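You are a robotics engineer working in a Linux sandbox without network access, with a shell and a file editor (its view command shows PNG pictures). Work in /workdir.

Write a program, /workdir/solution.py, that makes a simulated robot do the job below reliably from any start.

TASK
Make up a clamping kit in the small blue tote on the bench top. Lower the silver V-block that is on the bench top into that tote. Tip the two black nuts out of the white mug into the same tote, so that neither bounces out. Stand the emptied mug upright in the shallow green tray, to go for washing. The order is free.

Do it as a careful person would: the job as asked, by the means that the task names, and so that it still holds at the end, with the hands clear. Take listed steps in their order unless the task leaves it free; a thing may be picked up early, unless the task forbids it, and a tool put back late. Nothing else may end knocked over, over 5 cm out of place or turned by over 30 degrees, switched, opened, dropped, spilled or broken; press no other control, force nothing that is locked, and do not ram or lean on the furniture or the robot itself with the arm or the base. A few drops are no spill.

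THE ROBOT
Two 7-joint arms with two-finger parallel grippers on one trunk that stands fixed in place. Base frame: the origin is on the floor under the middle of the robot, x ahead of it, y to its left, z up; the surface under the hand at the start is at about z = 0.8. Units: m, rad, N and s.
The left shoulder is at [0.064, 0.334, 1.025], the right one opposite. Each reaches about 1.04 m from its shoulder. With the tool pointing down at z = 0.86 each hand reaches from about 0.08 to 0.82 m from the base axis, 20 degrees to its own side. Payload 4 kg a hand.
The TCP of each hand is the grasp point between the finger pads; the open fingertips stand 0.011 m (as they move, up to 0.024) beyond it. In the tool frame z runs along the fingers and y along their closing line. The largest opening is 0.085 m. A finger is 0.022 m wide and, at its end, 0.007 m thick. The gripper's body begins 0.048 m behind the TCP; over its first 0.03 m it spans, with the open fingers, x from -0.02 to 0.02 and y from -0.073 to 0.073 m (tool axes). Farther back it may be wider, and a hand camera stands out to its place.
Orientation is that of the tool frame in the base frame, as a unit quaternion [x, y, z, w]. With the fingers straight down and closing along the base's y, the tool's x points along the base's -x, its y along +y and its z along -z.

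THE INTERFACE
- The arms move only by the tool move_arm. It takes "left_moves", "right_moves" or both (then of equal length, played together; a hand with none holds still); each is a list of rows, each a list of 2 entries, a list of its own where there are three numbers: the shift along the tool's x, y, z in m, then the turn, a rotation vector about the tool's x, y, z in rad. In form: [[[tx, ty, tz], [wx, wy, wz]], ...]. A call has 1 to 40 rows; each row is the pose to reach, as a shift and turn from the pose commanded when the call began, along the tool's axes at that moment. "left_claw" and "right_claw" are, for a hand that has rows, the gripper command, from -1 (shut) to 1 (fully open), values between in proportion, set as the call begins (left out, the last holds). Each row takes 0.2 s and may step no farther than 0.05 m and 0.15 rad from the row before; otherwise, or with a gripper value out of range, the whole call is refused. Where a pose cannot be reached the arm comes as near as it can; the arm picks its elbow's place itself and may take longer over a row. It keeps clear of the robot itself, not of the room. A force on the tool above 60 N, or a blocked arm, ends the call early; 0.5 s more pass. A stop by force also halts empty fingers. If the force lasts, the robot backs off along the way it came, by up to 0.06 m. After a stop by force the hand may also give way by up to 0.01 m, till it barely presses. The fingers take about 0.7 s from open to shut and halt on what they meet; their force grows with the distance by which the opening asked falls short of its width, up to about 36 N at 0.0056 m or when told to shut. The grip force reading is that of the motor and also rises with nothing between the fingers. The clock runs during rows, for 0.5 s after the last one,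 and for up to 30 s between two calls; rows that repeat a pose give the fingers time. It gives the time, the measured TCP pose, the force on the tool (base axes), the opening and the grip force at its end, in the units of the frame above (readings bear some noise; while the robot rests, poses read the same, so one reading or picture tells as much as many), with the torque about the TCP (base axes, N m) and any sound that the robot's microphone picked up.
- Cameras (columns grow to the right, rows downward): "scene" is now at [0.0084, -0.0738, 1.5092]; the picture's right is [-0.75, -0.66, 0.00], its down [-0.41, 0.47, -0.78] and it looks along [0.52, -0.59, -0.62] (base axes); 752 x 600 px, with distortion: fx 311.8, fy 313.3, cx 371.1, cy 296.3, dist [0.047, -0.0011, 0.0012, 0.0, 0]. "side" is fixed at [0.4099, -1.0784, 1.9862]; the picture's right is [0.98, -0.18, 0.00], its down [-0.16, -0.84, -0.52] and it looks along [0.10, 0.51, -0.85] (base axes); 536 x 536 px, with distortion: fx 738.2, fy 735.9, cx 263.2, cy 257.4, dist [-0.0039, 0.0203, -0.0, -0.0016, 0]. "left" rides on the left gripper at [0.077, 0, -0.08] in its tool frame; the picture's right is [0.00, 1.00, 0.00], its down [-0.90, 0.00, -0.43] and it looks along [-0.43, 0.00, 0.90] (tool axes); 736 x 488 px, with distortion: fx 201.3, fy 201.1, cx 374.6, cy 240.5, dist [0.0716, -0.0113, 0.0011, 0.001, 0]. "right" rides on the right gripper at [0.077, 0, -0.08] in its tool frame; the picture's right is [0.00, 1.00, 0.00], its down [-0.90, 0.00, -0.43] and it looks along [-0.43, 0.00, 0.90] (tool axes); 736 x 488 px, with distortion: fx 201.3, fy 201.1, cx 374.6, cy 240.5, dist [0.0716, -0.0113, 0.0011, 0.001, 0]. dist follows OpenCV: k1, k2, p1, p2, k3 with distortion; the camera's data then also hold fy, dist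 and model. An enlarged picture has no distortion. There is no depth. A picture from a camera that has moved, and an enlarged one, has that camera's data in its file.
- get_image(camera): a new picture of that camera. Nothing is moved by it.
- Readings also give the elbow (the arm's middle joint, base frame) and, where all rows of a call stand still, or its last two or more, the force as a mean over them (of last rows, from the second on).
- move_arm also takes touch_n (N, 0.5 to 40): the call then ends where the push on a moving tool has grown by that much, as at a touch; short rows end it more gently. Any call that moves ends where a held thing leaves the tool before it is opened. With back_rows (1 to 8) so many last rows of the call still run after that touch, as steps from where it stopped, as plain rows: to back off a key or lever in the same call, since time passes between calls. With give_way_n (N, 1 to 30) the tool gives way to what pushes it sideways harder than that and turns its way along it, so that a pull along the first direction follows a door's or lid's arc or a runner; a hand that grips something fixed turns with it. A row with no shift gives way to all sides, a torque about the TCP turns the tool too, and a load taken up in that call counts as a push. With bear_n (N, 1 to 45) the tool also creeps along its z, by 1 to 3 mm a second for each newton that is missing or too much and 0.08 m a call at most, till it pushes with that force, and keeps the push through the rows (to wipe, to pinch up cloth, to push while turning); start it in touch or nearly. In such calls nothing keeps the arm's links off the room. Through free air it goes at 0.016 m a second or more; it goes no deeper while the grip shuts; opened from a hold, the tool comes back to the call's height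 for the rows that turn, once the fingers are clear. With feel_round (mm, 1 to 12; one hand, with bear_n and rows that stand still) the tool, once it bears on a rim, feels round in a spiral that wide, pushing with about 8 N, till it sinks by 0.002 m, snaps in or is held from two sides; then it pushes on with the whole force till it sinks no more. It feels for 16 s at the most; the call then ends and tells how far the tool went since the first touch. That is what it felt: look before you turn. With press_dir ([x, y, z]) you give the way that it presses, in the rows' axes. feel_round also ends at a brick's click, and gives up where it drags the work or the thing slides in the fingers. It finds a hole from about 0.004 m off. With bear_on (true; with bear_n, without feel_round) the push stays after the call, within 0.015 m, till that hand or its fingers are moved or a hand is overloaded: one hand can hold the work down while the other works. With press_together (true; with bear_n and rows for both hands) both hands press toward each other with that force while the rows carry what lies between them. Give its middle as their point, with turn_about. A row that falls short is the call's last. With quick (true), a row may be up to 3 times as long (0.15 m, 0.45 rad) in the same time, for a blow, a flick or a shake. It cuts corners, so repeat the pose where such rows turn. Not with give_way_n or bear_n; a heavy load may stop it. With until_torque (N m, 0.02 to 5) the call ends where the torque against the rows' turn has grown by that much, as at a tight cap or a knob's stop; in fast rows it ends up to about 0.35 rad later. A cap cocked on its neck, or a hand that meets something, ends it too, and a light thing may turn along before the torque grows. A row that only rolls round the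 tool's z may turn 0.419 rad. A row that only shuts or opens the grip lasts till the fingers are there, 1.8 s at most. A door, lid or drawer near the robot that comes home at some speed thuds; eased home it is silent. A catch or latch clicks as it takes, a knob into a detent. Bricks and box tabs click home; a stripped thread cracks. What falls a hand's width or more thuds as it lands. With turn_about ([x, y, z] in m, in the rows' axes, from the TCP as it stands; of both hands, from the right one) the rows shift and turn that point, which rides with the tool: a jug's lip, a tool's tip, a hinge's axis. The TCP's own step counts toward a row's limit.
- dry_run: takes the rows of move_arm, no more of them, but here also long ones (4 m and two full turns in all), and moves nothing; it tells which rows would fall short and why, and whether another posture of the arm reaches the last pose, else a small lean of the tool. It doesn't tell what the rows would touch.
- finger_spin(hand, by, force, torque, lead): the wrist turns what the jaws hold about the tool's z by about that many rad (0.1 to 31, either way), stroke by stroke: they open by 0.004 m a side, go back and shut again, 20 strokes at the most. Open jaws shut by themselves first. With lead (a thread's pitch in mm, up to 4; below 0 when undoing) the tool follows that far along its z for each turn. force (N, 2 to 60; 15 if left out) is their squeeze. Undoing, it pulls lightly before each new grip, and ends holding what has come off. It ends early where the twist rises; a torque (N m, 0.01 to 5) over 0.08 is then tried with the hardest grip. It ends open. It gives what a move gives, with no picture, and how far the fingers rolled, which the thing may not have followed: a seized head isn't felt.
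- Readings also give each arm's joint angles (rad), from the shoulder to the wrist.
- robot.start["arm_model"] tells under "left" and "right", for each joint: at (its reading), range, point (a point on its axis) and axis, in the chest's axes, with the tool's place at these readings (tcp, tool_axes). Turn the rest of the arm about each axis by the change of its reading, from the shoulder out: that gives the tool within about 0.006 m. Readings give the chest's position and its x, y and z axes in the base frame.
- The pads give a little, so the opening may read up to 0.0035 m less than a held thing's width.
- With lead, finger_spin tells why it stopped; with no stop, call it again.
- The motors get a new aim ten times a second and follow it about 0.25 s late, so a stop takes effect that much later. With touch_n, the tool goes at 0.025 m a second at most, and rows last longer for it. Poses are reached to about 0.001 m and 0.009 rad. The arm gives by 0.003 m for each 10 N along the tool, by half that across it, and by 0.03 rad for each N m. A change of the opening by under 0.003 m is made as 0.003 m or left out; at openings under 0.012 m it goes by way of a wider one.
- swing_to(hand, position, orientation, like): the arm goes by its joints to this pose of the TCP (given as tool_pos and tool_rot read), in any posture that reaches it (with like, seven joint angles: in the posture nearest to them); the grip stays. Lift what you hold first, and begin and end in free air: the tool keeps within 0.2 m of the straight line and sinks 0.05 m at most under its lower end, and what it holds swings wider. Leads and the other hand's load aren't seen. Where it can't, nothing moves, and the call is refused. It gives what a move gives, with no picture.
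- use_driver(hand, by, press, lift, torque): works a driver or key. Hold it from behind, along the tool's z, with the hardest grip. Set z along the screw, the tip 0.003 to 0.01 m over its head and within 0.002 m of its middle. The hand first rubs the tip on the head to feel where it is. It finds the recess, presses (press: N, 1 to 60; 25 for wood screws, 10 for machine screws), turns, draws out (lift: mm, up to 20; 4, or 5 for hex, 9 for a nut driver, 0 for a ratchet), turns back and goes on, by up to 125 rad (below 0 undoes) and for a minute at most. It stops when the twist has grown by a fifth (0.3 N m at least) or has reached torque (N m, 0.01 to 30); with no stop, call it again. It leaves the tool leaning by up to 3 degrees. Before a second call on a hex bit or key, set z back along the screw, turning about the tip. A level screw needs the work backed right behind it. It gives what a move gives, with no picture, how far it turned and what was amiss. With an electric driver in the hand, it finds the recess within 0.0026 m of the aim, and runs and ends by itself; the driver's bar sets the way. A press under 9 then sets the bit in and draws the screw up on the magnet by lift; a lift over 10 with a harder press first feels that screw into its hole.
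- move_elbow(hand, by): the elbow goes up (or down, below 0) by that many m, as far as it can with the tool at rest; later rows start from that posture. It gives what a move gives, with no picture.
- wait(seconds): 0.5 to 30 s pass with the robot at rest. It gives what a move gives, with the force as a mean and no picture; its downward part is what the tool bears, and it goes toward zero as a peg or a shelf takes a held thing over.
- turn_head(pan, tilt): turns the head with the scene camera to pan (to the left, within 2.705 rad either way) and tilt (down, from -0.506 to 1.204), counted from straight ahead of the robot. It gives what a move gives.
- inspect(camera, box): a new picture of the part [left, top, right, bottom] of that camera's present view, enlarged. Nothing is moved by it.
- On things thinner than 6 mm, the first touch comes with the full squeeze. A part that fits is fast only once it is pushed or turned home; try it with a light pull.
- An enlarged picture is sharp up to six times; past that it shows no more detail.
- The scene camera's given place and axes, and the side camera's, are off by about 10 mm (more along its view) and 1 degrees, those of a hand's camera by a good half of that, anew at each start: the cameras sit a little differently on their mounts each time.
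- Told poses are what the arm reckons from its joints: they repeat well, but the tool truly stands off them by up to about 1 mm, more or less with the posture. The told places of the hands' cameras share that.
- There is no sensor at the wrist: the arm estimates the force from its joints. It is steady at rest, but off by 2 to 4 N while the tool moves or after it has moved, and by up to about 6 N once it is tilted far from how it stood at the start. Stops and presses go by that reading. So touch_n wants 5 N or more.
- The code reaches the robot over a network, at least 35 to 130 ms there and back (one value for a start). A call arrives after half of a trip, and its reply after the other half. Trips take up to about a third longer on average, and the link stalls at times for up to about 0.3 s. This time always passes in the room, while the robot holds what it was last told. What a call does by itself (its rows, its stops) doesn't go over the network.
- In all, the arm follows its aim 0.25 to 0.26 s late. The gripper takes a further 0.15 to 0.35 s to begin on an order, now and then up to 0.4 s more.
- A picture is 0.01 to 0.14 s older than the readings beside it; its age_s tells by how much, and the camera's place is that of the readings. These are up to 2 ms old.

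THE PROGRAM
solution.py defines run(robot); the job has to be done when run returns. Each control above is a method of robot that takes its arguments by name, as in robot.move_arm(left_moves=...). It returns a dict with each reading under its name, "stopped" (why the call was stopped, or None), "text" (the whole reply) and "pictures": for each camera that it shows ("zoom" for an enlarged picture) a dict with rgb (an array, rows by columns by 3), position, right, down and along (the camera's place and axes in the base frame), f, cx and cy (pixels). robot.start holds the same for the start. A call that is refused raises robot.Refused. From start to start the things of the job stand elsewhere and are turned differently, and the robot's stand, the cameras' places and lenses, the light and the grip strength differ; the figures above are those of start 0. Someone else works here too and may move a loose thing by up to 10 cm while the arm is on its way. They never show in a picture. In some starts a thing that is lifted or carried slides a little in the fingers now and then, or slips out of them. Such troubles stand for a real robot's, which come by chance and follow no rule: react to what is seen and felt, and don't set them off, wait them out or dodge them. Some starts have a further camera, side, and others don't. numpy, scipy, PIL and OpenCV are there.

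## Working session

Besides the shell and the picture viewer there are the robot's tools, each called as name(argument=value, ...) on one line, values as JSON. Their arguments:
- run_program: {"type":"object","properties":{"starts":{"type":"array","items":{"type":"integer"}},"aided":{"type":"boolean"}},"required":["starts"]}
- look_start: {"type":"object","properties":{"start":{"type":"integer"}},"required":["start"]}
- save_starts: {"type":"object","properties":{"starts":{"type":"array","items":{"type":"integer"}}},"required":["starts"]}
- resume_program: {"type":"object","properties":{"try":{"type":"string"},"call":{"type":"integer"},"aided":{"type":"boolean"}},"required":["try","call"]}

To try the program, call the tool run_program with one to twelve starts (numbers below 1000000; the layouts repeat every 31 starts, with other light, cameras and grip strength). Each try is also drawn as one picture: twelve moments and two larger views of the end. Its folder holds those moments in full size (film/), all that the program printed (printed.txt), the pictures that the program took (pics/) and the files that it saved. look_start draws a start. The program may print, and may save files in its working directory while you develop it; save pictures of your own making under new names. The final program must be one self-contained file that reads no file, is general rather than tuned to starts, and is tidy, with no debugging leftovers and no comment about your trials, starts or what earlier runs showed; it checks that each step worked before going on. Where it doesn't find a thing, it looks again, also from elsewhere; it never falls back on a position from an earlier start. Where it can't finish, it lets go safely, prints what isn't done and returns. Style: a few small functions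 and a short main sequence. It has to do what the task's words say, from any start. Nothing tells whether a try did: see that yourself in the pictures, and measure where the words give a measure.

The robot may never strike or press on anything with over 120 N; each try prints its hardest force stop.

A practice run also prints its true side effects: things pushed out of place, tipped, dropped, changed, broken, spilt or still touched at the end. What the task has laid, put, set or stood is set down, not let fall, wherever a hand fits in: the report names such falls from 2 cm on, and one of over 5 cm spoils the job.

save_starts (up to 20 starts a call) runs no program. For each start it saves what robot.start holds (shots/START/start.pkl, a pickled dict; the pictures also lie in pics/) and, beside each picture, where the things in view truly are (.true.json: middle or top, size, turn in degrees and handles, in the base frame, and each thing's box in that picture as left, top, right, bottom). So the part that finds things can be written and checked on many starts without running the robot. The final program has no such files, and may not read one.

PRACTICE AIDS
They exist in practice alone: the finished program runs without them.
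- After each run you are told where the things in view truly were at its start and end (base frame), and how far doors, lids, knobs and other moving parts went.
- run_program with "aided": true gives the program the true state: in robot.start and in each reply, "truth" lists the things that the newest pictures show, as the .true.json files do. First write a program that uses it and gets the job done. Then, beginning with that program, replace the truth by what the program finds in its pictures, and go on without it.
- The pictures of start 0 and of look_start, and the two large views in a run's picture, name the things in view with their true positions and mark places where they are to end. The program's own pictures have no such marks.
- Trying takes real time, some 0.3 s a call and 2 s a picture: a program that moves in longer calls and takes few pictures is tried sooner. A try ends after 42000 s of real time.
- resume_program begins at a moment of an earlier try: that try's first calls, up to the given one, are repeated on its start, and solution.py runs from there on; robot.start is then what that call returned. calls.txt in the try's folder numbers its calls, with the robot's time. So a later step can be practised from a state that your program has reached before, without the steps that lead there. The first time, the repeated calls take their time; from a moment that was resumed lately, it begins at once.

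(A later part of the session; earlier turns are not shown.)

```bash
cd /workdir/dev; ls -la . parts; cat parts/10_head.py; cat parts/20_see.py
```

```text
.:
total 10692
drwxr-xr-x 3 agent agent    4096 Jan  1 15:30 .
drwxr-xr-x 7 agent agent    4096 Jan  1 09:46 ..
-rw-r--r-- 1 agent agent    1248 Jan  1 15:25 a.txt
-rw-r--r-- 1 agent agent    6605 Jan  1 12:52 aided_main.py
-rw-r--r-- 1 agent agent    1243 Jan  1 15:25 b.txt
-rw-r--r-- 1 agent agent     876 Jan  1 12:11 exp_main.py
-rw-r--r-- 1 agent agent 1893901 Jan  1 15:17 m.png
-rw-r--r-- 1 agent agent 4139879 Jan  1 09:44 m1.png
-rw-r--r-- 1 agent agent 4779204 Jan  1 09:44 m2.png
-rw-r--r-- 1 agent agent     765 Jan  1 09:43 mont.py
-rw-r--r-- 1 agent agent    2113 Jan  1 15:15 mounts.pkl
drwxr-xr-x 2 agent agent    4096 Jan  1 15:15 parts
-rw-r--r-- 1 agent agent     375 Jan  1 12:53 rep.sh
-rw-r--r-- 1 agent agent     496 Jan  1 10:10 showlog.py
-rw-r--r-- 1 agent agent    1902 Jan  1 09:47 t1.py
-rw-r--r-- 1 agent agent    1583 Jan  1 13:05 t10.py
-rw-r--r-- 1 agent agent    2747 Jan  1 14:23 t11.py
-rw-r--r-- 1 agent agent    2089 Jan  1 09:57 t2.py
-rw-r--r-- 1 agent agent    1381 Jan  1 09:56 t3.py
-rw-r--r-- 1 agent agent     772 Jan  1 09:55 t4.py
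-rw-r--r-- 1 agent agent    1131 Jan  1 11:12 t5.py
-rw-r--r-- 1 agent agent    1844 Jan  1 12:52 t6.py
-rw-r--r-- 1 agent agent     410 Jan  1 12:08 t7.py
-rw-r--r-- 1 agent agent     527 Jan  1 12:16 t8.py
-rw-r--r-- 1 agent agent    1239 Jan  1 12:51 t9.py
-rw-r--r-- 1 agent agent    1481 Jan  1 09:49 util.py
-rw-r--r-- 1 agent agent    1806 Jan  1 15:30 v0.py
-rw-r--r-- 1 agent agent    1305 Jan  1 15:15 v1.py
-rw-r--r-- 1 agent agent     540 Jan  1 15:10 v2.py
-rw-r--r-- 1 agent agent    1890 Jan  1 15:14 v3.py
-rw-r--r-- 1 agent agent    1167 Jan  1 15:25 v4.py
-rw-r--r-- 1 agent agent    3036 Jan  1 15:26 v5.py
-rw-r--r-- 1 agent agent    1064 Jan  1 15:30 v6.py
-rw-r--r-- 1 agent agent    1159 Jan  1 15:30 v7.py

parts:
total 48
drwxr-xr-x 2 agent agent  4096 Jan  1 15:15 .
drwxr-xr-x 3 agent agent  4096 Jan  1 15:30 ..
-rw-r--r-- 1 agent agent  2911 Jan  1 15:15 10_head.py
-rw-r--r-- 1 agent agent 11821 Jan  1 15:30 20_see.py
-rw-r--r-- 1 agent agent 14303 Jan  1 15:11 30_plan.py
-rw-r--r-- 1 agent agent  6295 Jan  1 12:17 40_arm.py
"""Make up the clamping kit: V-block into the blue tote, nuts tipped in after it, mug into the green tray.

The right hand does the work and its camera does the looking. Poses are 4 x 4 matrices in the base frame.
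"""
import itertools
from collections import namedtuple

import cv2
import numpy as np
from scipy.optimize import least_squares
from scipy.spatial.transform import Rotation

BENCH = 0.8
SIZE = {"tote": np.array([0.200, 0.140, 0.100]), "tray": np.array([0.280, 0.200, 0.080]),
        "block": np.array([0.050, 0.044, 0.040]), "mug": np.array([0.078, 0.078, 0.095])}
BINS, BIN_WALL, BIN_FLOOR = ("tote", "tray"), 0.009, 0.005
FLANGE = np.array([0.0105, 0.0105, -0.001])
MUG_R, MUG_H, HANDLE_OUT = 0.039, 0.095, 0.077
OPEN, BLOCK_OPENING = 0.085, 0.066
SHOULDER, UPPER_ARM, FOREARM, HAND = np.array([0.062, -0.333, 1.025]), 0.421, 0.314, 0.310
LOAD = 0.5
UP = np.array([0.0, 0.0, 1.0])
rad = np.radians


class Trouble(Exception):
    """A step did not work; the message says how."""


# ---------------------------------------------------------------- poses

def shift(x=0.0, y=0.0, z=0.0):
    xyz = np.stack(np.broadcast_arrays(x, y, z), -1)
    pose = np.tile(np.eye(4), xyz.shape[:-1] + (1, 1))
    pose[..., :3, 3] = xyz
    return pose


def turn(axis, angle):
    i, j = {"x": (1, 2), "y": (2, 0), "z": (0, 1)}[axis]
    pose = np.tile(np.eye(4), np.shape(angle) + (1, 1))
    pose[..., i, i] = pose[..., j, j] = np.cos(angle)
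    pose[..., j, i], pose[..., i, j] = np.sin(angle), -np.sin(angle)
    return pose


def from_vector(six):
    pose = shift(*six[:3])
    pose[:3, :3] = Rotation.from_rotvec(six[3:]).as_matrix()
    return pose


def to_vector(pose):
    return np.r_[pose[:3, 3], Rotation.from_matrix(pose[:3, :3]).as_rotvec()]


def standing(x, y, yaw, z=BENCH):
    """Pose of a thing, whose origin is the middle of its foot."""
    return shift(x, y, z) @ turn("z", yaw)


def pointing(x, y, z, heading, lean):
    """Tool pose that leans from straight down toward the heading, with the camera on that side."""
    return shift(x, y, z) @ turn("z", heading) @ turn("y", -lean) @ turn("x", np.pi)


def apply(pose, points):
    return points @ np.swapaxes(pose[..., :3, :3], -1, -2) + pose[..., None, :3, 3]


inverse = np.linalg.inv


def unit(v):
    return v / (np.linalg.norm(v, axis=-1, keepdims=True) + 1e-12)


def wrap(angle):
    return (angle + np.pi) % (2 * np.pi) - np.pi


def yaw_of(pose):
    return np.arctan2(pose[..., 1, 0], pose[..., 0, 0])


def bearing(pose):
    """Direction from the shoulder to a pose."""
    return np.arctan2(pose[..., 1, 3] - SHOULDER[1], pose[..., 0, 3] - SHOULDER[0])


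def grid(*axes):
    return [a.ravel() for a in np.meshgrid(*axes, indexing="ij")]


def span(half, step):
    return np.arange(-round(half / step), round(half / step) + 1) * step

CAMERA = shift(0.077, 0, -0.08) @ turn("y", -rad(25.5)) @ turn("z", np.pi / 2)


# ---------------------------------------------------------------- seeing

def border(length, width, height, counts, x=0.0, y=0.0):
    """Rows of point and outward normal round a level rectangle; counts are those of a long and a short side."""
    along, across = np.linspace(-0.42, 0.42, counts[0]) * length, np.linspace(-0.3, 0.3, counts[1]) * width
    return np.array([[x + t, y + side * width / 2, height, 0, side, 0] for side in (-1, 1) for t in along]
                    + [[x + side * length / 2, y + t, height, side, 0, 0] for side in (-1, 1) for t in across])


def circle(radius, height, count, facing=1):
    angles = np.arange(count) * 2 * np.pi / count
    normals = np.c_[np.cos(angles), np.sin(angles), 0 * angles]
    return np.c_[radius * normals + height * UP, facing * normals]


def blue(colours):
    return colours[..., 2] - colours[..., :2].max(-1)


def green(colours):
    return colours[..., 1] - colours[..., ::2].max(-1)


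def grey(colours):
    return colours[..., 3]


# Outward across a thing's outline the logarithm of its tone falls by the contrast or more.
# The radius rounds its edge; a search for it steps by the cell and tries the turns.
Shape = namedtuple("Shape", "outline tone contrast radius cell turns")
HALF_TURN = rad(np.arange(0, 180, 6))
RIM = circle(MUG_R + 0.001, MUG_H - 0.001, 36)
LANDS = np.vstack([border(0.05, 0.004, 0.04, (6, 2), y=y) for y in (-0.02, 0.02)])
SHAPES = {
    "tote": Shape(border(*SIZE["tote"] + FLANGE, (14, 10)), blue, 0.2, 0, 0.007, HALF_TURN),
    "tray": Shape(border(*SIZE["tray"] + FLANGE, (14, 10)), green, 0.2, 0, 0.007, HALF_TURN),
    "wall": Shape(np.array([[0, y, 0, -1, 0, 0] for y in span(0.5, 0.025)]), grey, 0.3, 0, 0.01, rad(span(66, 3))),
    "mug": Shape(RIM, grey, 0.2, 0.0015, 0.002, [0.0]),
    "handle": Shape(border(0.026, 0.013, 0.077, (6, 0), x=0.06), grey, 0.3, 0, 0.002, rad(span(180, 4))),
    "held mug": Shape(np.vstack([RIM, circle(0.034, 0.007, 36, facing=-1)]), grey, 0.2, 0.0015, 0.002, [0.0]),
    "block": Shape(LANDS, grey, 0.15, 0, 0.002, HALF_TURN),
    "tumbled block": Shape(border(0.047, 0.042, 0.044, (8, 8)), grey, 0.15, 0, 0.004, HALF_TURN),
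}
GLOBE = unit(np.transpose(grid(*[span(1, 0.5)] * 3)))
DARK = 12


def pixels(lens, points):
    """Places in a picture of points in the camera's frame."""
    k1, k2, p1, p2, k3 = lens.get("dist", np.zeros(5))
    x, y = np.moveaxis(points[..., :2] / points[..., 2:].clip(1e-3), -1, 0)
    r2 = np.minimum(x * x + y * y, 5)
    bend = 1 + r2 * (k1 + r2 * (k2 + r2 * k3)) + 2 * (p1 * y + p2 * x).clip(-0.02, 0.02)
    return np.stack([lens["cx"] + lens["f"] * (x * bend + p2 * r2),
                     lens["cy"] + lens.get("fy", lens["f"]) * (y * bend + p1 * r2)], -1)


class View:
    """A picture as red, green, blue and grey, in which whatever is coloured counts as dark grey."""

    def __init__(self, picture):
        self.lens, self.told = picture, np.eye(4)
        self.told[:3] = np.transpose([picture[key] for key in ("right", "down", "along", "position")])
        rgb = cv2.GaussianBlur(picture["rgb"].astype(np.float32), (0, 0), 0.6) + DARK
        self.colours = np.dstack([rgb, np.where(rgb.max(-1) < 1.45 * rgb.min(-1), rgb.min(-1), 2 * DARK)])

    def hide(self, centres, radii):
        """Blank out what lies behind some balls in the camera's frame."""
        hidden = np.zeros(self.colours.shape[:2], np.uint8)
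        for centre, radius in zip(centres, radii):
            if centre[2] > radius + 0.012:
                rim = pixels(self.lens, centre + radius * GLOBE).clip(-3000, 3000)
                cv2.fillConvexPoly(hidden, cv2.convexHull(rim.astype(np.int32)), 1)
        self.colours[hidden > 0] = np.nan

    def sample(self, points):
        """Colours at a table of points in the camera's frame; NaN where they are hidden or out of view."""
        places = pixels(self.lens, points).clip(-9, 9999).astype(np.float32)
        return cv2.remap(self.colours, places, None, cv2.INTER_LINEAR, borderValue=[np.nan] * 4)


def misses(shape, rows, rays, camera):
    """How far rays pass outside of these rows of an outline; camera is the camera's pose in the thing's frame."""
    origin, rays = camera[:3, 3] - rows[:, :3], rays @ camera[:3, :3].T
    start, outward = (origin * rows[:, 3:]).sum(1) + shape.radius, (rays * rows[:, 3:]).sum(1)
    return (origin[:, 2] * outward - start * rays[:, 2]) / np.hypot(outward, rays[:, 2]) - shape.radius


def through_mouth(points, camera):
    """Which points inside the mug can be seen from a place, all in the mug's frame."""
    mouth = points + (camera - points) * ((MUG_H - points[:, 2:]) / (camera[2] - points[:, 2:]))
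    return np.hypot(*mouth[:, :2].T) < MUG_R - 0.007


class Eye:
    """Finds things by their outlines, and learns how the camera truly sits on the hand."""

    def __init__(self):
        self.mount = np.eye(4)

    def relative(self, view, pose):
        return inverse(view.told @ self.mount) @ pose

    def scan(self, views, name, middle, half):
        """Scores and poses of matches for a thing's outline in a square about a point under it, the best first."""
        outline, tone, contrast, _, cell, turns = SHAPES[name]
        count, pad = 2 * round(half / cell) + 1, round(np.hypot(*outline[:, :2].T).max() / cell) + 3
        steps = span((count // 2 + pad) * cell, cell)
        plane = np.dstack(np.meshgrid(steps, steps, 0, indexing="ij")) + middle
        heights = [outline[0, 2], 0] if name in BINS else [outline[0, 2]]
        maps = [np.min([tone(np.log(view.sample(apply(self.relative(view, shift(z=z)), plane)))) for z in heights], 0)
                for view in views]
        matches = []
        for yaw in turns:
            pairs = [apply(turn("z", yaw), outline[:, :3] / cell + d * outline[:, 3:])[:, :2] for d in (-1, 1.5)]
            total = 0
            for tones in maps:
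                score = np.zeros((count, count), np.float32)
                for i, j, k, m in np.hstack(pairs).round().astype(int) + pad:
                    fall = tones[i:i + count, j:j + count] - tones[k:k + count, m:m + count]
                    score += np.fmin(np.fmax(fall, 0), 2 * contrast)
                total += (score / (2 * contrast * len(outline))) ** 3
            i, j = np.unravel_index(total.argmax(), total.shape)
            matches.append((total[i, j] ** (1 / 3), shift(*plane[i + pad, j + pad]) @ turn("z", yaw)))
        return sorted(matches, key=lambda match: -match[0])

    def trace(self, view, name, pose, reach):
        """Look across a thing's outline; gives the rows in sight, those that show an edge, and rays to the edges."""
        shape, relative = SHAPES[name], self.relative(view, pose)
        points, normals, camera = shape.outline[:, :3], shape.outline[:, 3:], inverse(relative)[:3, 3]
        step = max(np.median(apply(relative, points)[:, 2]) / view.lens["f"] / 3, reach / 30)
        offsets, outward = span(reach + 4 * step, step), ((camera - points) * normals).sum(1)
        normals = normals * np.hypot(1, outward / (camera - points)[:, 2]).clip(1, 3)[:, None]
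        colours = view.sample(apply(relative, points[:, None] + offsets[:, None] * normals[:, None]))
        seen = np.isfinite(colours).all((1, 2)) & ((outward < 0) | (name not in BINS))
        if name == "held mug":
            seen[len(RIM):] &= through_mouth(points[len(RIM):], camera)
        tones = np.nan_to_num([shape.tone(np.log(colours)), shape.tone(colours)])
        ratio, fall = tones[..., :-8] - tones[..., 8:]
        fall *= abs(np.arange(fall.shape[1]) - ratio.argmax(1)[:, None]) < 7
        weight = (fall - 0.7 * fall.max(1, keepdims=True)).clip(1e-9)
        edges = points + (weight @ offsets[4:-4] / weight.sum(1))[:, None] * normals
        return seen, seen & (ratio.max(1) > shape.contrast), apply(relative, edges)

    def fit(self, views, poses, reaches, freedom=np.eye(6)[[0, 1, 5]], calibrate=False):
        """Move the outlines of things, and if asked the camera's mount, onto the edges seen.

        The rows of freedom are the three shifts and turns that a thing can make.
        """
        def unpack(x):
            moves = x[:3 * len(poses)].reshape(-1, 3) @ freedom
            return ({name: pose @ from_vector(move) for (name, pose), move in zip(poses.items(), moves)},
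                    from_vector(x[-6:]) if calibrate else self.mount)

        def errors(x):
            places, mount = unpack(x)
            return np.concatenate([x * prior] + [misses(SHAPES[name], rows, rays, inverse(places[name]) @ told @ mount)
                                                 for name, told, rows, rays in edges])

        prior = np.array([0.03, 0.03, 0.002] * len(poses) + [0.15, 0.15, 0.05, 0.08, 0.08, 0.08] * calibrate)
        x = np.zeros(len(prior))
        for reach in reaches:
            edges = []
            for view, (name, pose) in itertools.product(views, unpack(x)[0].items()):
                _, found, rays = self.trace(view, name, pose, reach)
                edges.append((name, view.told, SHAPES[name].outline[found], rays[found]))
            x = least_squares(errors, x, loss="cauchy", f_scale=reach / 5, x_scale=0.01).x
            self.mount = unpack(x)[1]
        return unpack(x)[0]

    def refit(self, view, name, pose, **options):
        """A thing's pose fitted to one view, and the shares of its outline that are in sight and that lie on edges."""
        shape = SHAPES[name]
        pose = self.fit([view], {name: pose}, shape.cell * np.array([4, 2, 1]), **options)[name]
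        seen, found, rays = self.trace(view, name, pose, shape.cell + 0.001)
        near = abs(misses(shape, shape.outline, rays, inverse(self.relative(view, pose)))) < shape.cell / 2 + 0.0005
        return pose, seen.mean(), (found & near).mean()

    def held_mug(self, view, tool, grip):
        """How the mug sits in the fingers now: it can slide between them and swivel about their closing line."""
        axis = grip[1, :3]
        freedom = np.array([[*np.cross(axis, UP), 0, 0, 0], [*UP, 0, 0, 0], [0, 0, 0, *axis]])
        fits = [self.refit(view, "held mug", tool @ turn("y", swivel) @ grip, freedom=freedom)
                for swivel in rad(np.arange(-20, 61, 10))]
        pose, seen, backed = max(fits, key=lambda fit: 2 * fit[2] - fit[1])
        return inverse(tool) @ pose if backed > 0.6 * seen else grip

    def sees_nuts(self, view, mug):
        """Whether something black lies in the mug."""
        x, y = grid(*[span(0.028, 0.001)] * 2)
        inside, relative = np.c_[x, y, 0 * x + 0.016][np.hypot(x, y) < 0.028], self.relative(view, mug)
        inside = inside[through_mouth(inside, inverse(relative)[:3, 3])]
        if len(inside) < 50:
            return False
        bottom, rim = (view.sample(apply(relative, points[None]))[..., :3].mean(-1) - DARK
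                       for points in (inside, circle(MUG_R - 0.002, MUG_H, 24)[:, :3]))
        return np.nanpercentile(bottom, 4) < 0.065 * np.nanmedian(rim)

    def count_nuts(self, view, tote, block):
        """How many dark lumps of a nut's size lie on the tote's floor beside the block."""
        floor = np.dstack(np.meshgrid(*[span(half - 0.01, 0.001) for half in SIZE["tote"][:2] / 2], 0.015))
        colours = view.sample(apply(self.relative(view, tote), floor))
        rays = inverse(self.relative(view, tote))[:3, 3] - floor
        sights = floor + np.linspace(-0.01, 0.035, 6)[:, None, None, None] * rays / rays[..., 2:]
        beside = distance("block", apply(inverse(block) @ tote, sights)).min(0) > 0.003
        lumps = cv2.morphologyEx(np.uint8(beside & (blue(np.log(colours)) < 0.4)), cv2.MORPH_OPEN, np.ones((5, 5)))
        areas = cv2.connectedComponentsWithStats(lumps)[2][1:, cv2.CC_STAT_AREA]
        return int((areas > 120).sum() + (areas > 900).sum())
```

```bash
cd /workdir/dev; cat parts/30_plan.py; cat parts/40_arm.py
```

```text
# ---------------------------------------------------------------- room to move

def balls(radius, xs, ys, zs):
    x, y, z = grid(xs, ys, zs)
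    return np.c_[x, y, z, np.full(len(x), radius)]


def hand_balls(width):
    """The hand at this opening as balls (x, y, z, radius) in the tool frame."""
    swing = np.arcsin((width / 2 - 0.0055) / 0.0575)
    knuckle = np.array([width / 2 + 0.0077, 0.0575 * np.cos(swing) - 0.077])
    outer = knuckle + [0.018, -0.0065]
    crank = np.array([0.031, -0.083]) + 0.032 * np.array([np.sin(swing + 0.99), np.cos(swing + 0.99)])
    pad = np.array([width / 2 + 0.007, knuckle[1]])
    links = [(pad + [0, 0.038], pad + [0, 0.011], 0.005, 4), ([0.013, -0.077], knuckle, 0.013, 6),
             (knuckle + [0.004, 0.003], outer, 0.007, 3), (outer, crank, 0.007, 6)]
    parts = [balls(0.007, [-half, half], [-y, y], [z])
             for first, last, half, count in links for y, z in np.linspace(first, last, count)]
    ring = np.arange(12) * np.pi / 6
    parts += [np.c_[0.029 * np.cos(ring), 0.029 * np.sin(ring), np.full((12, 2), [-0.111, 0.010])],
              balls(0.040, [0], [0], np.linspace(-0.135, -0.215, 4)), balls(0.050, [0], [0], [-0.25, -0.28, -0.31]),
              balls(0.015, [0], [-0.027, 0.027], [-0.085]), balls(0.008, [-0.012, 0.012], span(0.016, 0.008), [-0.056]),
              balls(0.006, [-0.051], [-0.012, 0, 0.012], [-0.086, -0.096, -0.106, -0.116]),
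              balls(0.006, [-0.036], [-0.012, 0, 0.012], [-0.086]),
              balls(0.021, [0.079], [0], [-0.1]), balls(0.013, [0.055], [0], [-0.118]),
              balls(0.020, [0.055], [-0.035, 0, 0.035], [-0.152])]
    return np.vstack(parts)


def thing_balls(name):
    if name == "block":
        return balls(0.003, *[np.linspace(-h, h, 4) for h in SIZE[name][:2] / 2 - 0.002], [0.002, 0.02, 0.038])
    angle, z = grid(np.arange(16) * np.pi / 8, np.linspace(0.005, MUG_H - 0.005, 6))
    body = np.c_[0.033 * np.cos(angle), 0.033 * np.sin(angle), z, np.full(len(z), 0.007)]
    return np.vstack([body, balls(0.008, [0.052, HANDLE_OUT - 0.007], [0], np.linspace(0.03, 0.08, 4))])


def loaded_hand(width, name, grip):
    """Hand and held thing as balls; grip is the thing's pose in the tool frame."""
    load = thing_balls(name)
    return np.vstack([hand_balls(width), np.c_[apply(grip, load[:, :3]), load[:, 3]]])


def outside(*excess):
    """Signed distance to a solid, from how far a point lies beyond each of its bounds."""
    return np.sqrt(sum(np.maximum(e, 0) ** 2 for e in excess)) + np.minimum(np.maximum.reduce(excess), 0)


def distance(name, points):
    """Signed distance from points, in a thing's own frame, to that thing."""
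    x, y, z = np.moveaxis(points, -1, 0)
    if name == "wall":
        return np.where(z > 0.28, -0.015, 0.025) - x
    if name == "handle":
        return outside(abs(x - 0.056) - 0.021, abs(y) - 0.008, z - 0.089)
    if name == "mug":
        return np.minimum(outside(np.hypot(x, y) - MUG_R, z - MUG_H), distance("handle", points))
    length, width, height = SIZE[name]
    if name == "block":
        return outside(abs(x) - length / 2, abs(y) - width / 2, z - height)
    ring = abs(outside(abs(x) - (length - BIN_WALL) / 2, abs(y) - (width - BIN_WALL) / 2)) - BIN_WALL / 2
    return outside(ring, z - height)


def clearance(poses, body, obstacles):
    """Least gap between the balls of a body and the obstacles, for each tool pose."""
    flat = poses.reshape(-1, 4, 4)
    gaps = np.full(len(flat), np.inf)
    for first in range(0, len(flat), 2000):
        part = slice(first, first + 2000)
        for name, place in obstacles.items():
            points = apply((inverse(place) @ flat[part]).astype(np.float32), body[:, :3].astype(np.float32))
            gaps[part] = np.minimum(gaps[part], (distance(name, points) - body[:, 3]).min(-1))
    return gaps.reshape(poses.shape[:-2])


def strain(poses, load=LOAD):
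    """How near to the limits of its joints and shoulder motor the arm must go: 0 at ease, 1 and more beyond them."""
    across, along = poses[..., :3, 1], poses[..., :3, 2]
    wrist = poses[..., :3, 3] - HAND * along - SHOULDER
    length = np.linalg.norm(wrist, axis=-1, keepdims=True)
    line = wrist / length
    ahead = (UPPER_ARM ** 2 - FOREARM ** 2 + length ** 2) / (2 * length)
    aside = np.sqrt(np.maximum(UPPER_ARM ** 2 - ahead ** 2, 1e-4))
    side = unit(np.cross(UP, line))
    best = np.inf
    for swivel in span(0.8, 0.4):
        elbow = ahead * line + aside * (np.cos(swivel) * np.cross(line, side) + np.sin(swivel) * side)
        forearm = unit(wrist - elbow)
        bend = np.arccos(np.clip((forearm * along).sum(-1), -1, 1))
        roll = np.arccos(np.clip(-(unit(np.cross(forearm, along)) * across).sum(-1), -1, 1))
        best = np.minimum(best, np.maximum((bend - 1.7) / 0.3, (roll - 2.2) / 0.8).clip(0) + 0.2 * abs(swivel))
    elbow, kg = ahead * line + aside * np.cross(line, side), np.asarray(load)[..., None]
    lever = (5.02 + kg) * elbow + (3.04 + kg) * (wrist - elbow) + (1.07 + kg) * HAND * along
    moment = 9.81 * (lever * unit(elbow * [1, 1, 0])).sum(-1)
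    reach = length[..., 0]
    return np.maximum.reduce([best, (reach - 0.70) / 0.033, (0.33 - reach) / 0.07, (moment - 31.0) / 2.4])


def others(world, *names):
    return {name: place for name, place in world.items() if name not in names}


def angle_between(a, b):
    return np.arccos((((a[..., :3, :3] * b[..., :3, :3]).sum((-1, -2)) - 1) / 2).clip(-1, 1))


def between(a, b, step, swing):
    """Poses that lead evenly from a to b."""
    move, spin = b[:3, 3] - a[:3, 3], to_vector(inverse(a) @ b)[3:]
    count = int(max(np.linalg.norm(move) / step, np.linalg.norm(spin) / swing)) + 1
    return [shift(*move * t) @ a @ from_vector(np.r_[0, 0, 0, spin * t]) for t in np.arange(1, count + 1) / count]


def filled(start, keys, step, swing):
    return np.array([p for a, b in zip([start, *keys], keys) for p in between(a, b, step, swing)])


def plans(build, bounds, body, obstacles, tries=8, load=LOAD):
    """Yield tool paths that are free and in reach, the best first and each turned unlike those before it.

    build turns columns of free parameters, drawn within bounds, into paths and their costs.
    """
    random, (low, high), given = np.random.default_rng(0), np.array(bounds).T, []
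    for _ in range(tries):
        choices = random.uniform(low, high, (8000, len(low)))
        for spread in (0.12, 0.08, 0.06, 0.04, 0.03, 0.02, 0.01, 0.0):
            paths, cost = build(*choices.T)
            effort = strain(paths, load).max(-1)
            cost = cost + effort.clip(0, 1) ** 2 + 20 * (effort - 0.9).clip(0)
            cost += sum(30 * (angle_between(paths[:, -1], end) < 0.3) for end in given)
            near = np.argsort(cost)[:1200]
            gap = clearance(paths[near], body, obstacles).min(-1)
            order = np.argsort(cost[near] + 4 * (1 - gap / 0.016).clip(0) ** 2)[:50]
            best, elite = near[order[0]], choices[near[order]]
            drift = spread * (high - low) * random.normal(size=(20, *elite.shape))
            choices = np.vstack([elite, *np.clip(elite + drift * (random.random(drift.shape) < 0.6), low, high)])
        given.append(paths[best, -1])
        if effort[best] < 1 and gap[order[0]] > -0.002:
            yield paths[best]


def from_above(poses, rises, backs):
    """Paths that come down to each pose from above, and from behind by backs for each metre of height."""
    back = (unit(poses[:, :3, 0] * [1, 1, 0]) * backs[:, None])[:, None] * rises[:, None]
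    return shift(-back[..., 0], -back[..., 1], rises) @ poses[:, None]


# ---------------------------------------------------------------- plans

def block_grasps(world):
    block, tote = world["block"], world["tote"]
    leans = rad(np.arange(0, 36, 5))
    short = strain(pointing(tote[0, 3], tote[1, 3], BENCH + 0.1, bearing(tote), leans)) > 0.7
    fitting = rad(5) * short.sum()

    def build(quarter, skew, lean, side, height, ahead, back):
        heading = yaw_of(block) + np.floor(quarter) * np.pi / 2
        poses = standing(block[0, 3], block[1, 3], heading + skew, block[2, 3] + height)
        poses = poses @ turn("x", side) @ pointing(ahead - 0.008 * np.sin(lean), 0, 0, 0, lean)
        cost = (2 * abs(lean - fitting) + 0.1 * abs(wrap(heading - bearing(block))) + 3 * abs(skew) + 5 * abs(side)
                + 60 * abs(height - 0.032) + 60 * abs(ahead) + 0.5 * back)
        paths = from_above(poses, np.array([0.125, 0.09, 0.06, 0.04, 0.02, 0]), back)
        return paths, cost + strain(paths[:, -2]).clip(0.5, 1.5)

    bounds = [(0, 3.999), (-0.25, 0.25), (0, rad(62)), (-0.2, 0.2), (0.031, 0.038), (-0.008, 0.008), (0, 0.6)]
    return plans(build, bounds, hand_balls(BLOCK_OPENING), others(world, "block"), load=0)


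def lift(world, pose, body):
    """A path that raises a held thing over the bins, after sliding it nearer if the arm can't bear it so far out."""
    rises = np.array([0, 0.001, 0.002, 0.003, 0.004, 0.02, 0.04, 0.06, 0.09, 0.125])

    def build(direction, slide, drift):
        way = slide.clip(0)[:, None] * (rises / 0.004).clip(0, 1) + drift[:, None] * rises
        paths = shift(way * np.cos(direction)[:, None], way * np.sin(direction)[:, None], rises) @ pose
        return paths, 30 * slide.clip(0) + 0.5 * drift

    found = plans(build, [(0, 2 * np.pi), (-0.15, 0.15), (0, 0.6)], body, world, tries=1, load=LOAD * (rises > 0.01))
    return next(found, shift(z=rises) @ pose)[4:]


def lowerings(world, name, target, grip, width, spot_cost, slack):
    """Paths that lower the held thing to the floor of a bin, out of level by slack times 35 degrees at most."""
    hinge = np.arctan2(*inverse(grip)[1::-1, 1]) + np.pi / 2
    length, breadth, depth = SIZE[target]
    corners = balls(0, [-0.025, 0.025], [-0.022, 0.022], [0])[:, :3]

    def build(x, y, heading, tip, side, back):
        tilt = turn("x", side * slack) @ turn("y", tip * slack) @ turn("z", -hinge)
        foot = BIN_FLOOR - apply(tilt, corners)[..., 2].min(-1)
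        yaw = heading + bearing(world[target]) - yaw_of(world[target])
        poses = world[target] @ standing(x, y, yaw, foot) @ tilt @ inverse(grip)
        cost = spot_cost(x, y) + 3 * abs(tip) + 5 * abs(side) + 0.1 * abs(heading) + 0.5 * back
        return from_above(poses, np.linspace(depth + 0.02, 0, 8), back), cost

    bounds = [(0.04 - length / 2, length / 2 - 0.04), (0.035 - breadth / 2, breadth / 2 - 0.035), (-2.2, 2.2),
              (-0.2, 0.6), (-0.22, 0.22), (0, 0.5)]
    return plans(build, bounds, loaded_hand(width, name, grip), others(world, name), load=np.linspace(LOAD, 0.15, 8))


def block_lowerings(world, grip, width):
    return lowerings(world, "block", "tote", grip, width + 0.006, lambda x, y: 0.6 - 12 * abs(x), slack=1)


def mug_lowerings(world, grip):
    return lowerings(world, "mug", "tray", grip, OPEN, lambda x, y: 4 * np.hypot(x, y), slack=0)


def mug_grasps(world):
    """Paths to a slanted hold across the mug, as near to its middle as the palm and the room allow."""
    mug = world["mug"]

    def build(heading, lean):
        depth = np.interp(lean, rad([42, 60, 68, 69]), [0.028, 0.030, 0.035, 0.046])
        poses = standing(mug[0, 3], mug[1, 3], heading + bearing(mug), mug[2, 3] + MUG_H - depth)
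        poses = poses @ pointing(-0.005 * np.sin(lean), 0, 0, 0, lean)
        back = np.array([0.08, 0.08, 0.06, 0.04, 0.02, 0])
        paths = shift(z=np.array([0.06, 0, 0, 0, 0, 0])) @ poses[:, None] @ shift(z=-back)
        return paths, 2 * abs(rad(69) - lean) + 0.3 * abs(heading) - 60 * depth

    obstacles = {**others(world, "mug"), "handle": mug}
    return plans(build, [(-2.6, 2.6), rad([42, 76])], hand_balls(OPEN), obstacles, tries=16, load=0)


TILTS = rad([80, 90, 98, 106, 114, 122, 130])


def pourings(world, grip):
    """Paths that tip the held mug about its lip, low over the free part of the tote.

    A mug held far above its centre of mass is tipped sideways, so that its weight can't swivel it in the fingers.
    """
    tote = world["tote"]
    far_side, overhang = np.arctan2(*inverse(grip)[1::-1, 2]), inverse(grip)[2, 3] - 0.033

    def build(x, y, heading, roll, height, rise):
        yaw = heading + np.pi + bearing(tote) - yaw_of(tote)
        flight = np.stack([np.c_[x + d * np.cos(yaw), y + d * np.sin(yaw), 0 * x + 0.03] for d in (0, 0.03, 0.06)])
        room = (SIZE["tote"][:2] / 2 - BIN_WALL - abs(flight[..., :2])).min((0, 2))
        apart = distance("block", apply(inverse(world["block"]) @ tote, flight[1:])).min(0)
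        cost = 5 * (1 - room / 0.045).clip(0) ** 2 + (1 - apart / 0.03).clip(0, 1) + 50 * height + 5 * rise
        heights = SIZE["tote"][2] + height[:, None] + rise[:, None] * np.array([1, 1, 0.5, 0, 0, 0, 0])
        lips = tote @ standing(x[:, None], y[:, None], yaw[:, None], heights + 0.04 * (TILTS < rad(85)))
        in_mug = shift(-MUG_R, 0, -MUG_H) @ turn("z", roll - far_side) @ inverse(grip)
        return lips @ turn("y", TILTS) @ in_mug[:, None], cost + 0.1 * abs(heading) + 110 * abs(overhang * np.cos(roll))

    bounds = [(-0.07, 0.07), (-0.04, 0.04), (-np.pi, np.pi), (-1.7, 1.7), (-0.03, 0.07), (0, 0.06)]
    return plans(build, bounds, loaded_hand(0.078, "mug", grip), others(world, "mug"), tries=14, load=0.4)


def lookouts(point, heading, slant, reach, body, obstacles, lean=None):
    """Yield poses from which the camera sees a point, as nearly as may be from this heading, slant and reach."""
    turned, lower, nearer = grid(span(1.5, 0.15), rad(np.arange(-16, 49, 8)), np.array([0, 0.04, 0.08, -0.05]))
    headings, slants = bearing(shift(*point)) + heading + turned, (slant + lower).clip(0, rad(62))
    sight = pointing(0, 0, 0, headings, slants)[:, :3, 2] * (reach - nearer)[:, None]
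    poses = pointing(0, 0, 0, headings, slants + rad(14) if lean is None else lean)
    poses[:, :3, 3] = point - sight - (poses @ CAMERA)[:, :3, 3]
    effort = strain(poses, load=0)
    cost = abs(turned) + 2 * abs(lower) + 6 * abs(nearer) + 2 * effort
    cost[(effort > 0.7) | (clearance(poses, body, obstacles) < 0.025)] = np.inf
    for _ in range(8):
        best = np.argmin(cost)
        if cost[best] < np.inf:
            yield poses[best][None]
        cost[angle_between(poses, poses[best]) < 0.25] = np.inf

# ---------------------------------------------------------------- the arm

HOME = pointing(0.40, -0.40, 1.17, 0, rad(32))
HOME_JOINTS = [0.0, -0.2, 0.0, 1.6, 0.0, 1.2, 0.0]
PARKED = pointing(0.27, 0.36, 1.2, 0, 0)
PARKED_JOINTS = [0.0, -0.1, 0.0, 1.6, 0.0, 1.6, 0.0]
STEP, SWING = 0.04, 0.13


class Arm:
    """The right arm and its gripper."""

    def __init__(self, robot):
        self.robot, self.reading = robot, robot.start
        self.body = hand_balls(OPEN)
        model, chest = robot.start["arm_model"]["right"], np.array(robot.start["chest position"])
        self.points, self.axes = model["point"] + chest, unit(np.array(model["axis"]))
        self.zero, self.limits = np.array(model["at"]), np.array(model["range"]).T
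        self.tool = shift(*model["tcp"] + chest)
        self.tool[:3, :3] = np.transpose(model["tool_axes"])

    @property
    def pose(self):
        pose = shift(*self.reading["right_tool_pos"])
        pose[:3, :3] = Rotation.from_quat(self.reading["right_tool_rot"]).as_matrix()
        return pose

    @property
    def width(self):
        return self.reading["right_width"]

    def links(self, joints):
        """Tool pose, joint places and joint axes at these joint angles."""
        spins = np.tile(np.eye(4), (7, 1, 1))
        spins[:, :3, :3] = Rotation.from_rotvec(self.axes * (joints - self.zero)[:, None]).as_matrix()
        chain = np.array(list(itertools.accumulate(shift(*self.points.T) @ spins @ shift(*-self.points.T), np.matmul)))
        points = apply(chain, self.points[:, None])[:, 0]
        return chain[-1] @ self.tool, points, np.einsum("nij,nj->ni", chain[:, :3, :3], self.axes)

    def ease(self, keys):
        """Least room that the joints, and the elbow over the bench, would keep on the way through these poses."""
        joints, room = np.array(self.reading["right_joint angles"]), []
        for pose in filled(self.pose, keys, 0.02, 0.06):
            tool, points, axes = self.links(joints)
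            jacobian = np.vstack([np.cross(axes, tool[:3, 3] - points).T, axes.T])
            miss = np.r_[pose[:3, 3] - tool[:3, 3], to_vector(pose @ inverse(tool))[3:]]
            joints = joints + jacobian.T @ np.linalg.solve(jacobian @ jacobian.T + 1e-4 * np.eye(6), miss)
            room.append(min(*joints - self.limits[0], *self.limits[1] - joints, 3 * (points[3, 2] - 1.08)))
        self.last = joints
        return min(room[len(room) // 4:])

    def rows(self, poses):
        return [to_vector(step).reshape(2, 3).tolist() for step in inverse(self.pose) @ poses]

    def can_follow(self, way, path):
        poses = filled(self.pose, way, STEP, SWING) if way else []
        poses = np.array([*poses[::len(poses) // 33 + 1], *path])
        try:
            return "fall short" not in self.robot.dry_run(right_moves=self.rows(poses))["text"]
        except self.robot.Refused:
            return False

    def is_at(self, pose):
        return np.linalg.norm(self.pose[:3, 3] - pose[:3, 3]) < 0.012 and angle_between(self.pose, pose) < 0.06

    def follow(self, keys, step=STEP, swing=SWING, **options):
        """Move through the poses; returns why the arm stopped early, or None."""
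        poses = filled(self.pose, keys, step, swing)
        for part in np.array_split(poses, len(poses) // 40 + 1):
            self.reading = self.robot.move_arm(right_moves=self.rows(part), **options)
            if self.reading["stopped"] or not self.is_at(part[-1]):
                return self.reading["stopped"] or "it fell short"

    def go(self, keys, **options):
        stopped = self.follow(keys, **options)
        if stopped:
            raise Trouble(f"the arm stopped: {stopped}")

    def set_opening(self, width):
        claw = float(np.clip(2 * width / OPEN - 1, -1, 1))
        self.reading = self.robot.move_arm(right_moves=[[[0, 0, 0], [0, 0, 0]]] * 3, right_claw=claw)
        self.body = hand_balls(self.width)

    def swing(self, hand, pose, like):
        quaternion = Rotation.from_matrix(pose[:3, :3]).as_quat().tolist()
        self.reading = self.robot.swing_to(hand=hand, position=pose[:3, 3].tolist(), orientation=quaternion, like=like)

    def ways(self, start, obstacles, upright):
        """Yield key poses of free ways to a pose: straight, then by higher places where the wrist unwinds."""
        here = self.pose
        least = min(0.02, clearance(np.array([here, start]), self.body, obstacles).min() - 0.002)
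        lean = np.arccos(-here[2, 2]) if upright is not None else rad(30)
        ways = [[]]
        for rise, share in itertools.product((0.0, 0.06, 0.12), (0.5, 0.9)):
            via = shift(*(1 - share) * here[:3, 3] + share * start[:3, 3] + rise * UP)
            ways.append([pointing(*via[:3, 3], bearing(via), lean)])
        ways.append([pointing(0.5, -0.4, 1.1, 0, lean)])
        for way in ways:
            poses = filled(here, [*way, start], 0.02, 0.1)
            level = upright is None or (poses @ upright)[:, 2, 2].min() > np.cos(TILTS[0] + 0.05)
            if level and clearance(poses, self.body, obstacles).min() > least:
                yield [*way, start]

    def approach(self, paths, obstacles, upright=None):
        """Go to the start of the first path that the arm can follow at ease, else of the easiest; returns the path.

        upright is the pose, in the tool frame, of a held mug that must not be tipped on the way.
        """
        def options():
            tight = []
            for path in paths:
                for way in self.ways(path[0], obstacles, upright):
                    tight.append((self.ease([*way, *path]), way, path))
                    if tight[-1][0] > 0.15:
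                        yield tight.pop()
            yield from sorted(tight, key=lambda option: -option[0])[:12]

        for _, way, path in options():
            if not self.can_follow(way, path[1:]):
                continue
            self.way_back = [*way[-2::-1], self.pose]
            stopped = self.follow(way)
            if not stopped and (len(path) == 1 or self.can_follow([], path[1:])):
                return path
            if self.reading["stopped"]:
                raise Trouble(f"the arm stopped: {stopped}")
            self.go(self.way_back)
        raise Trouble("found no way that the arm can reach")
```

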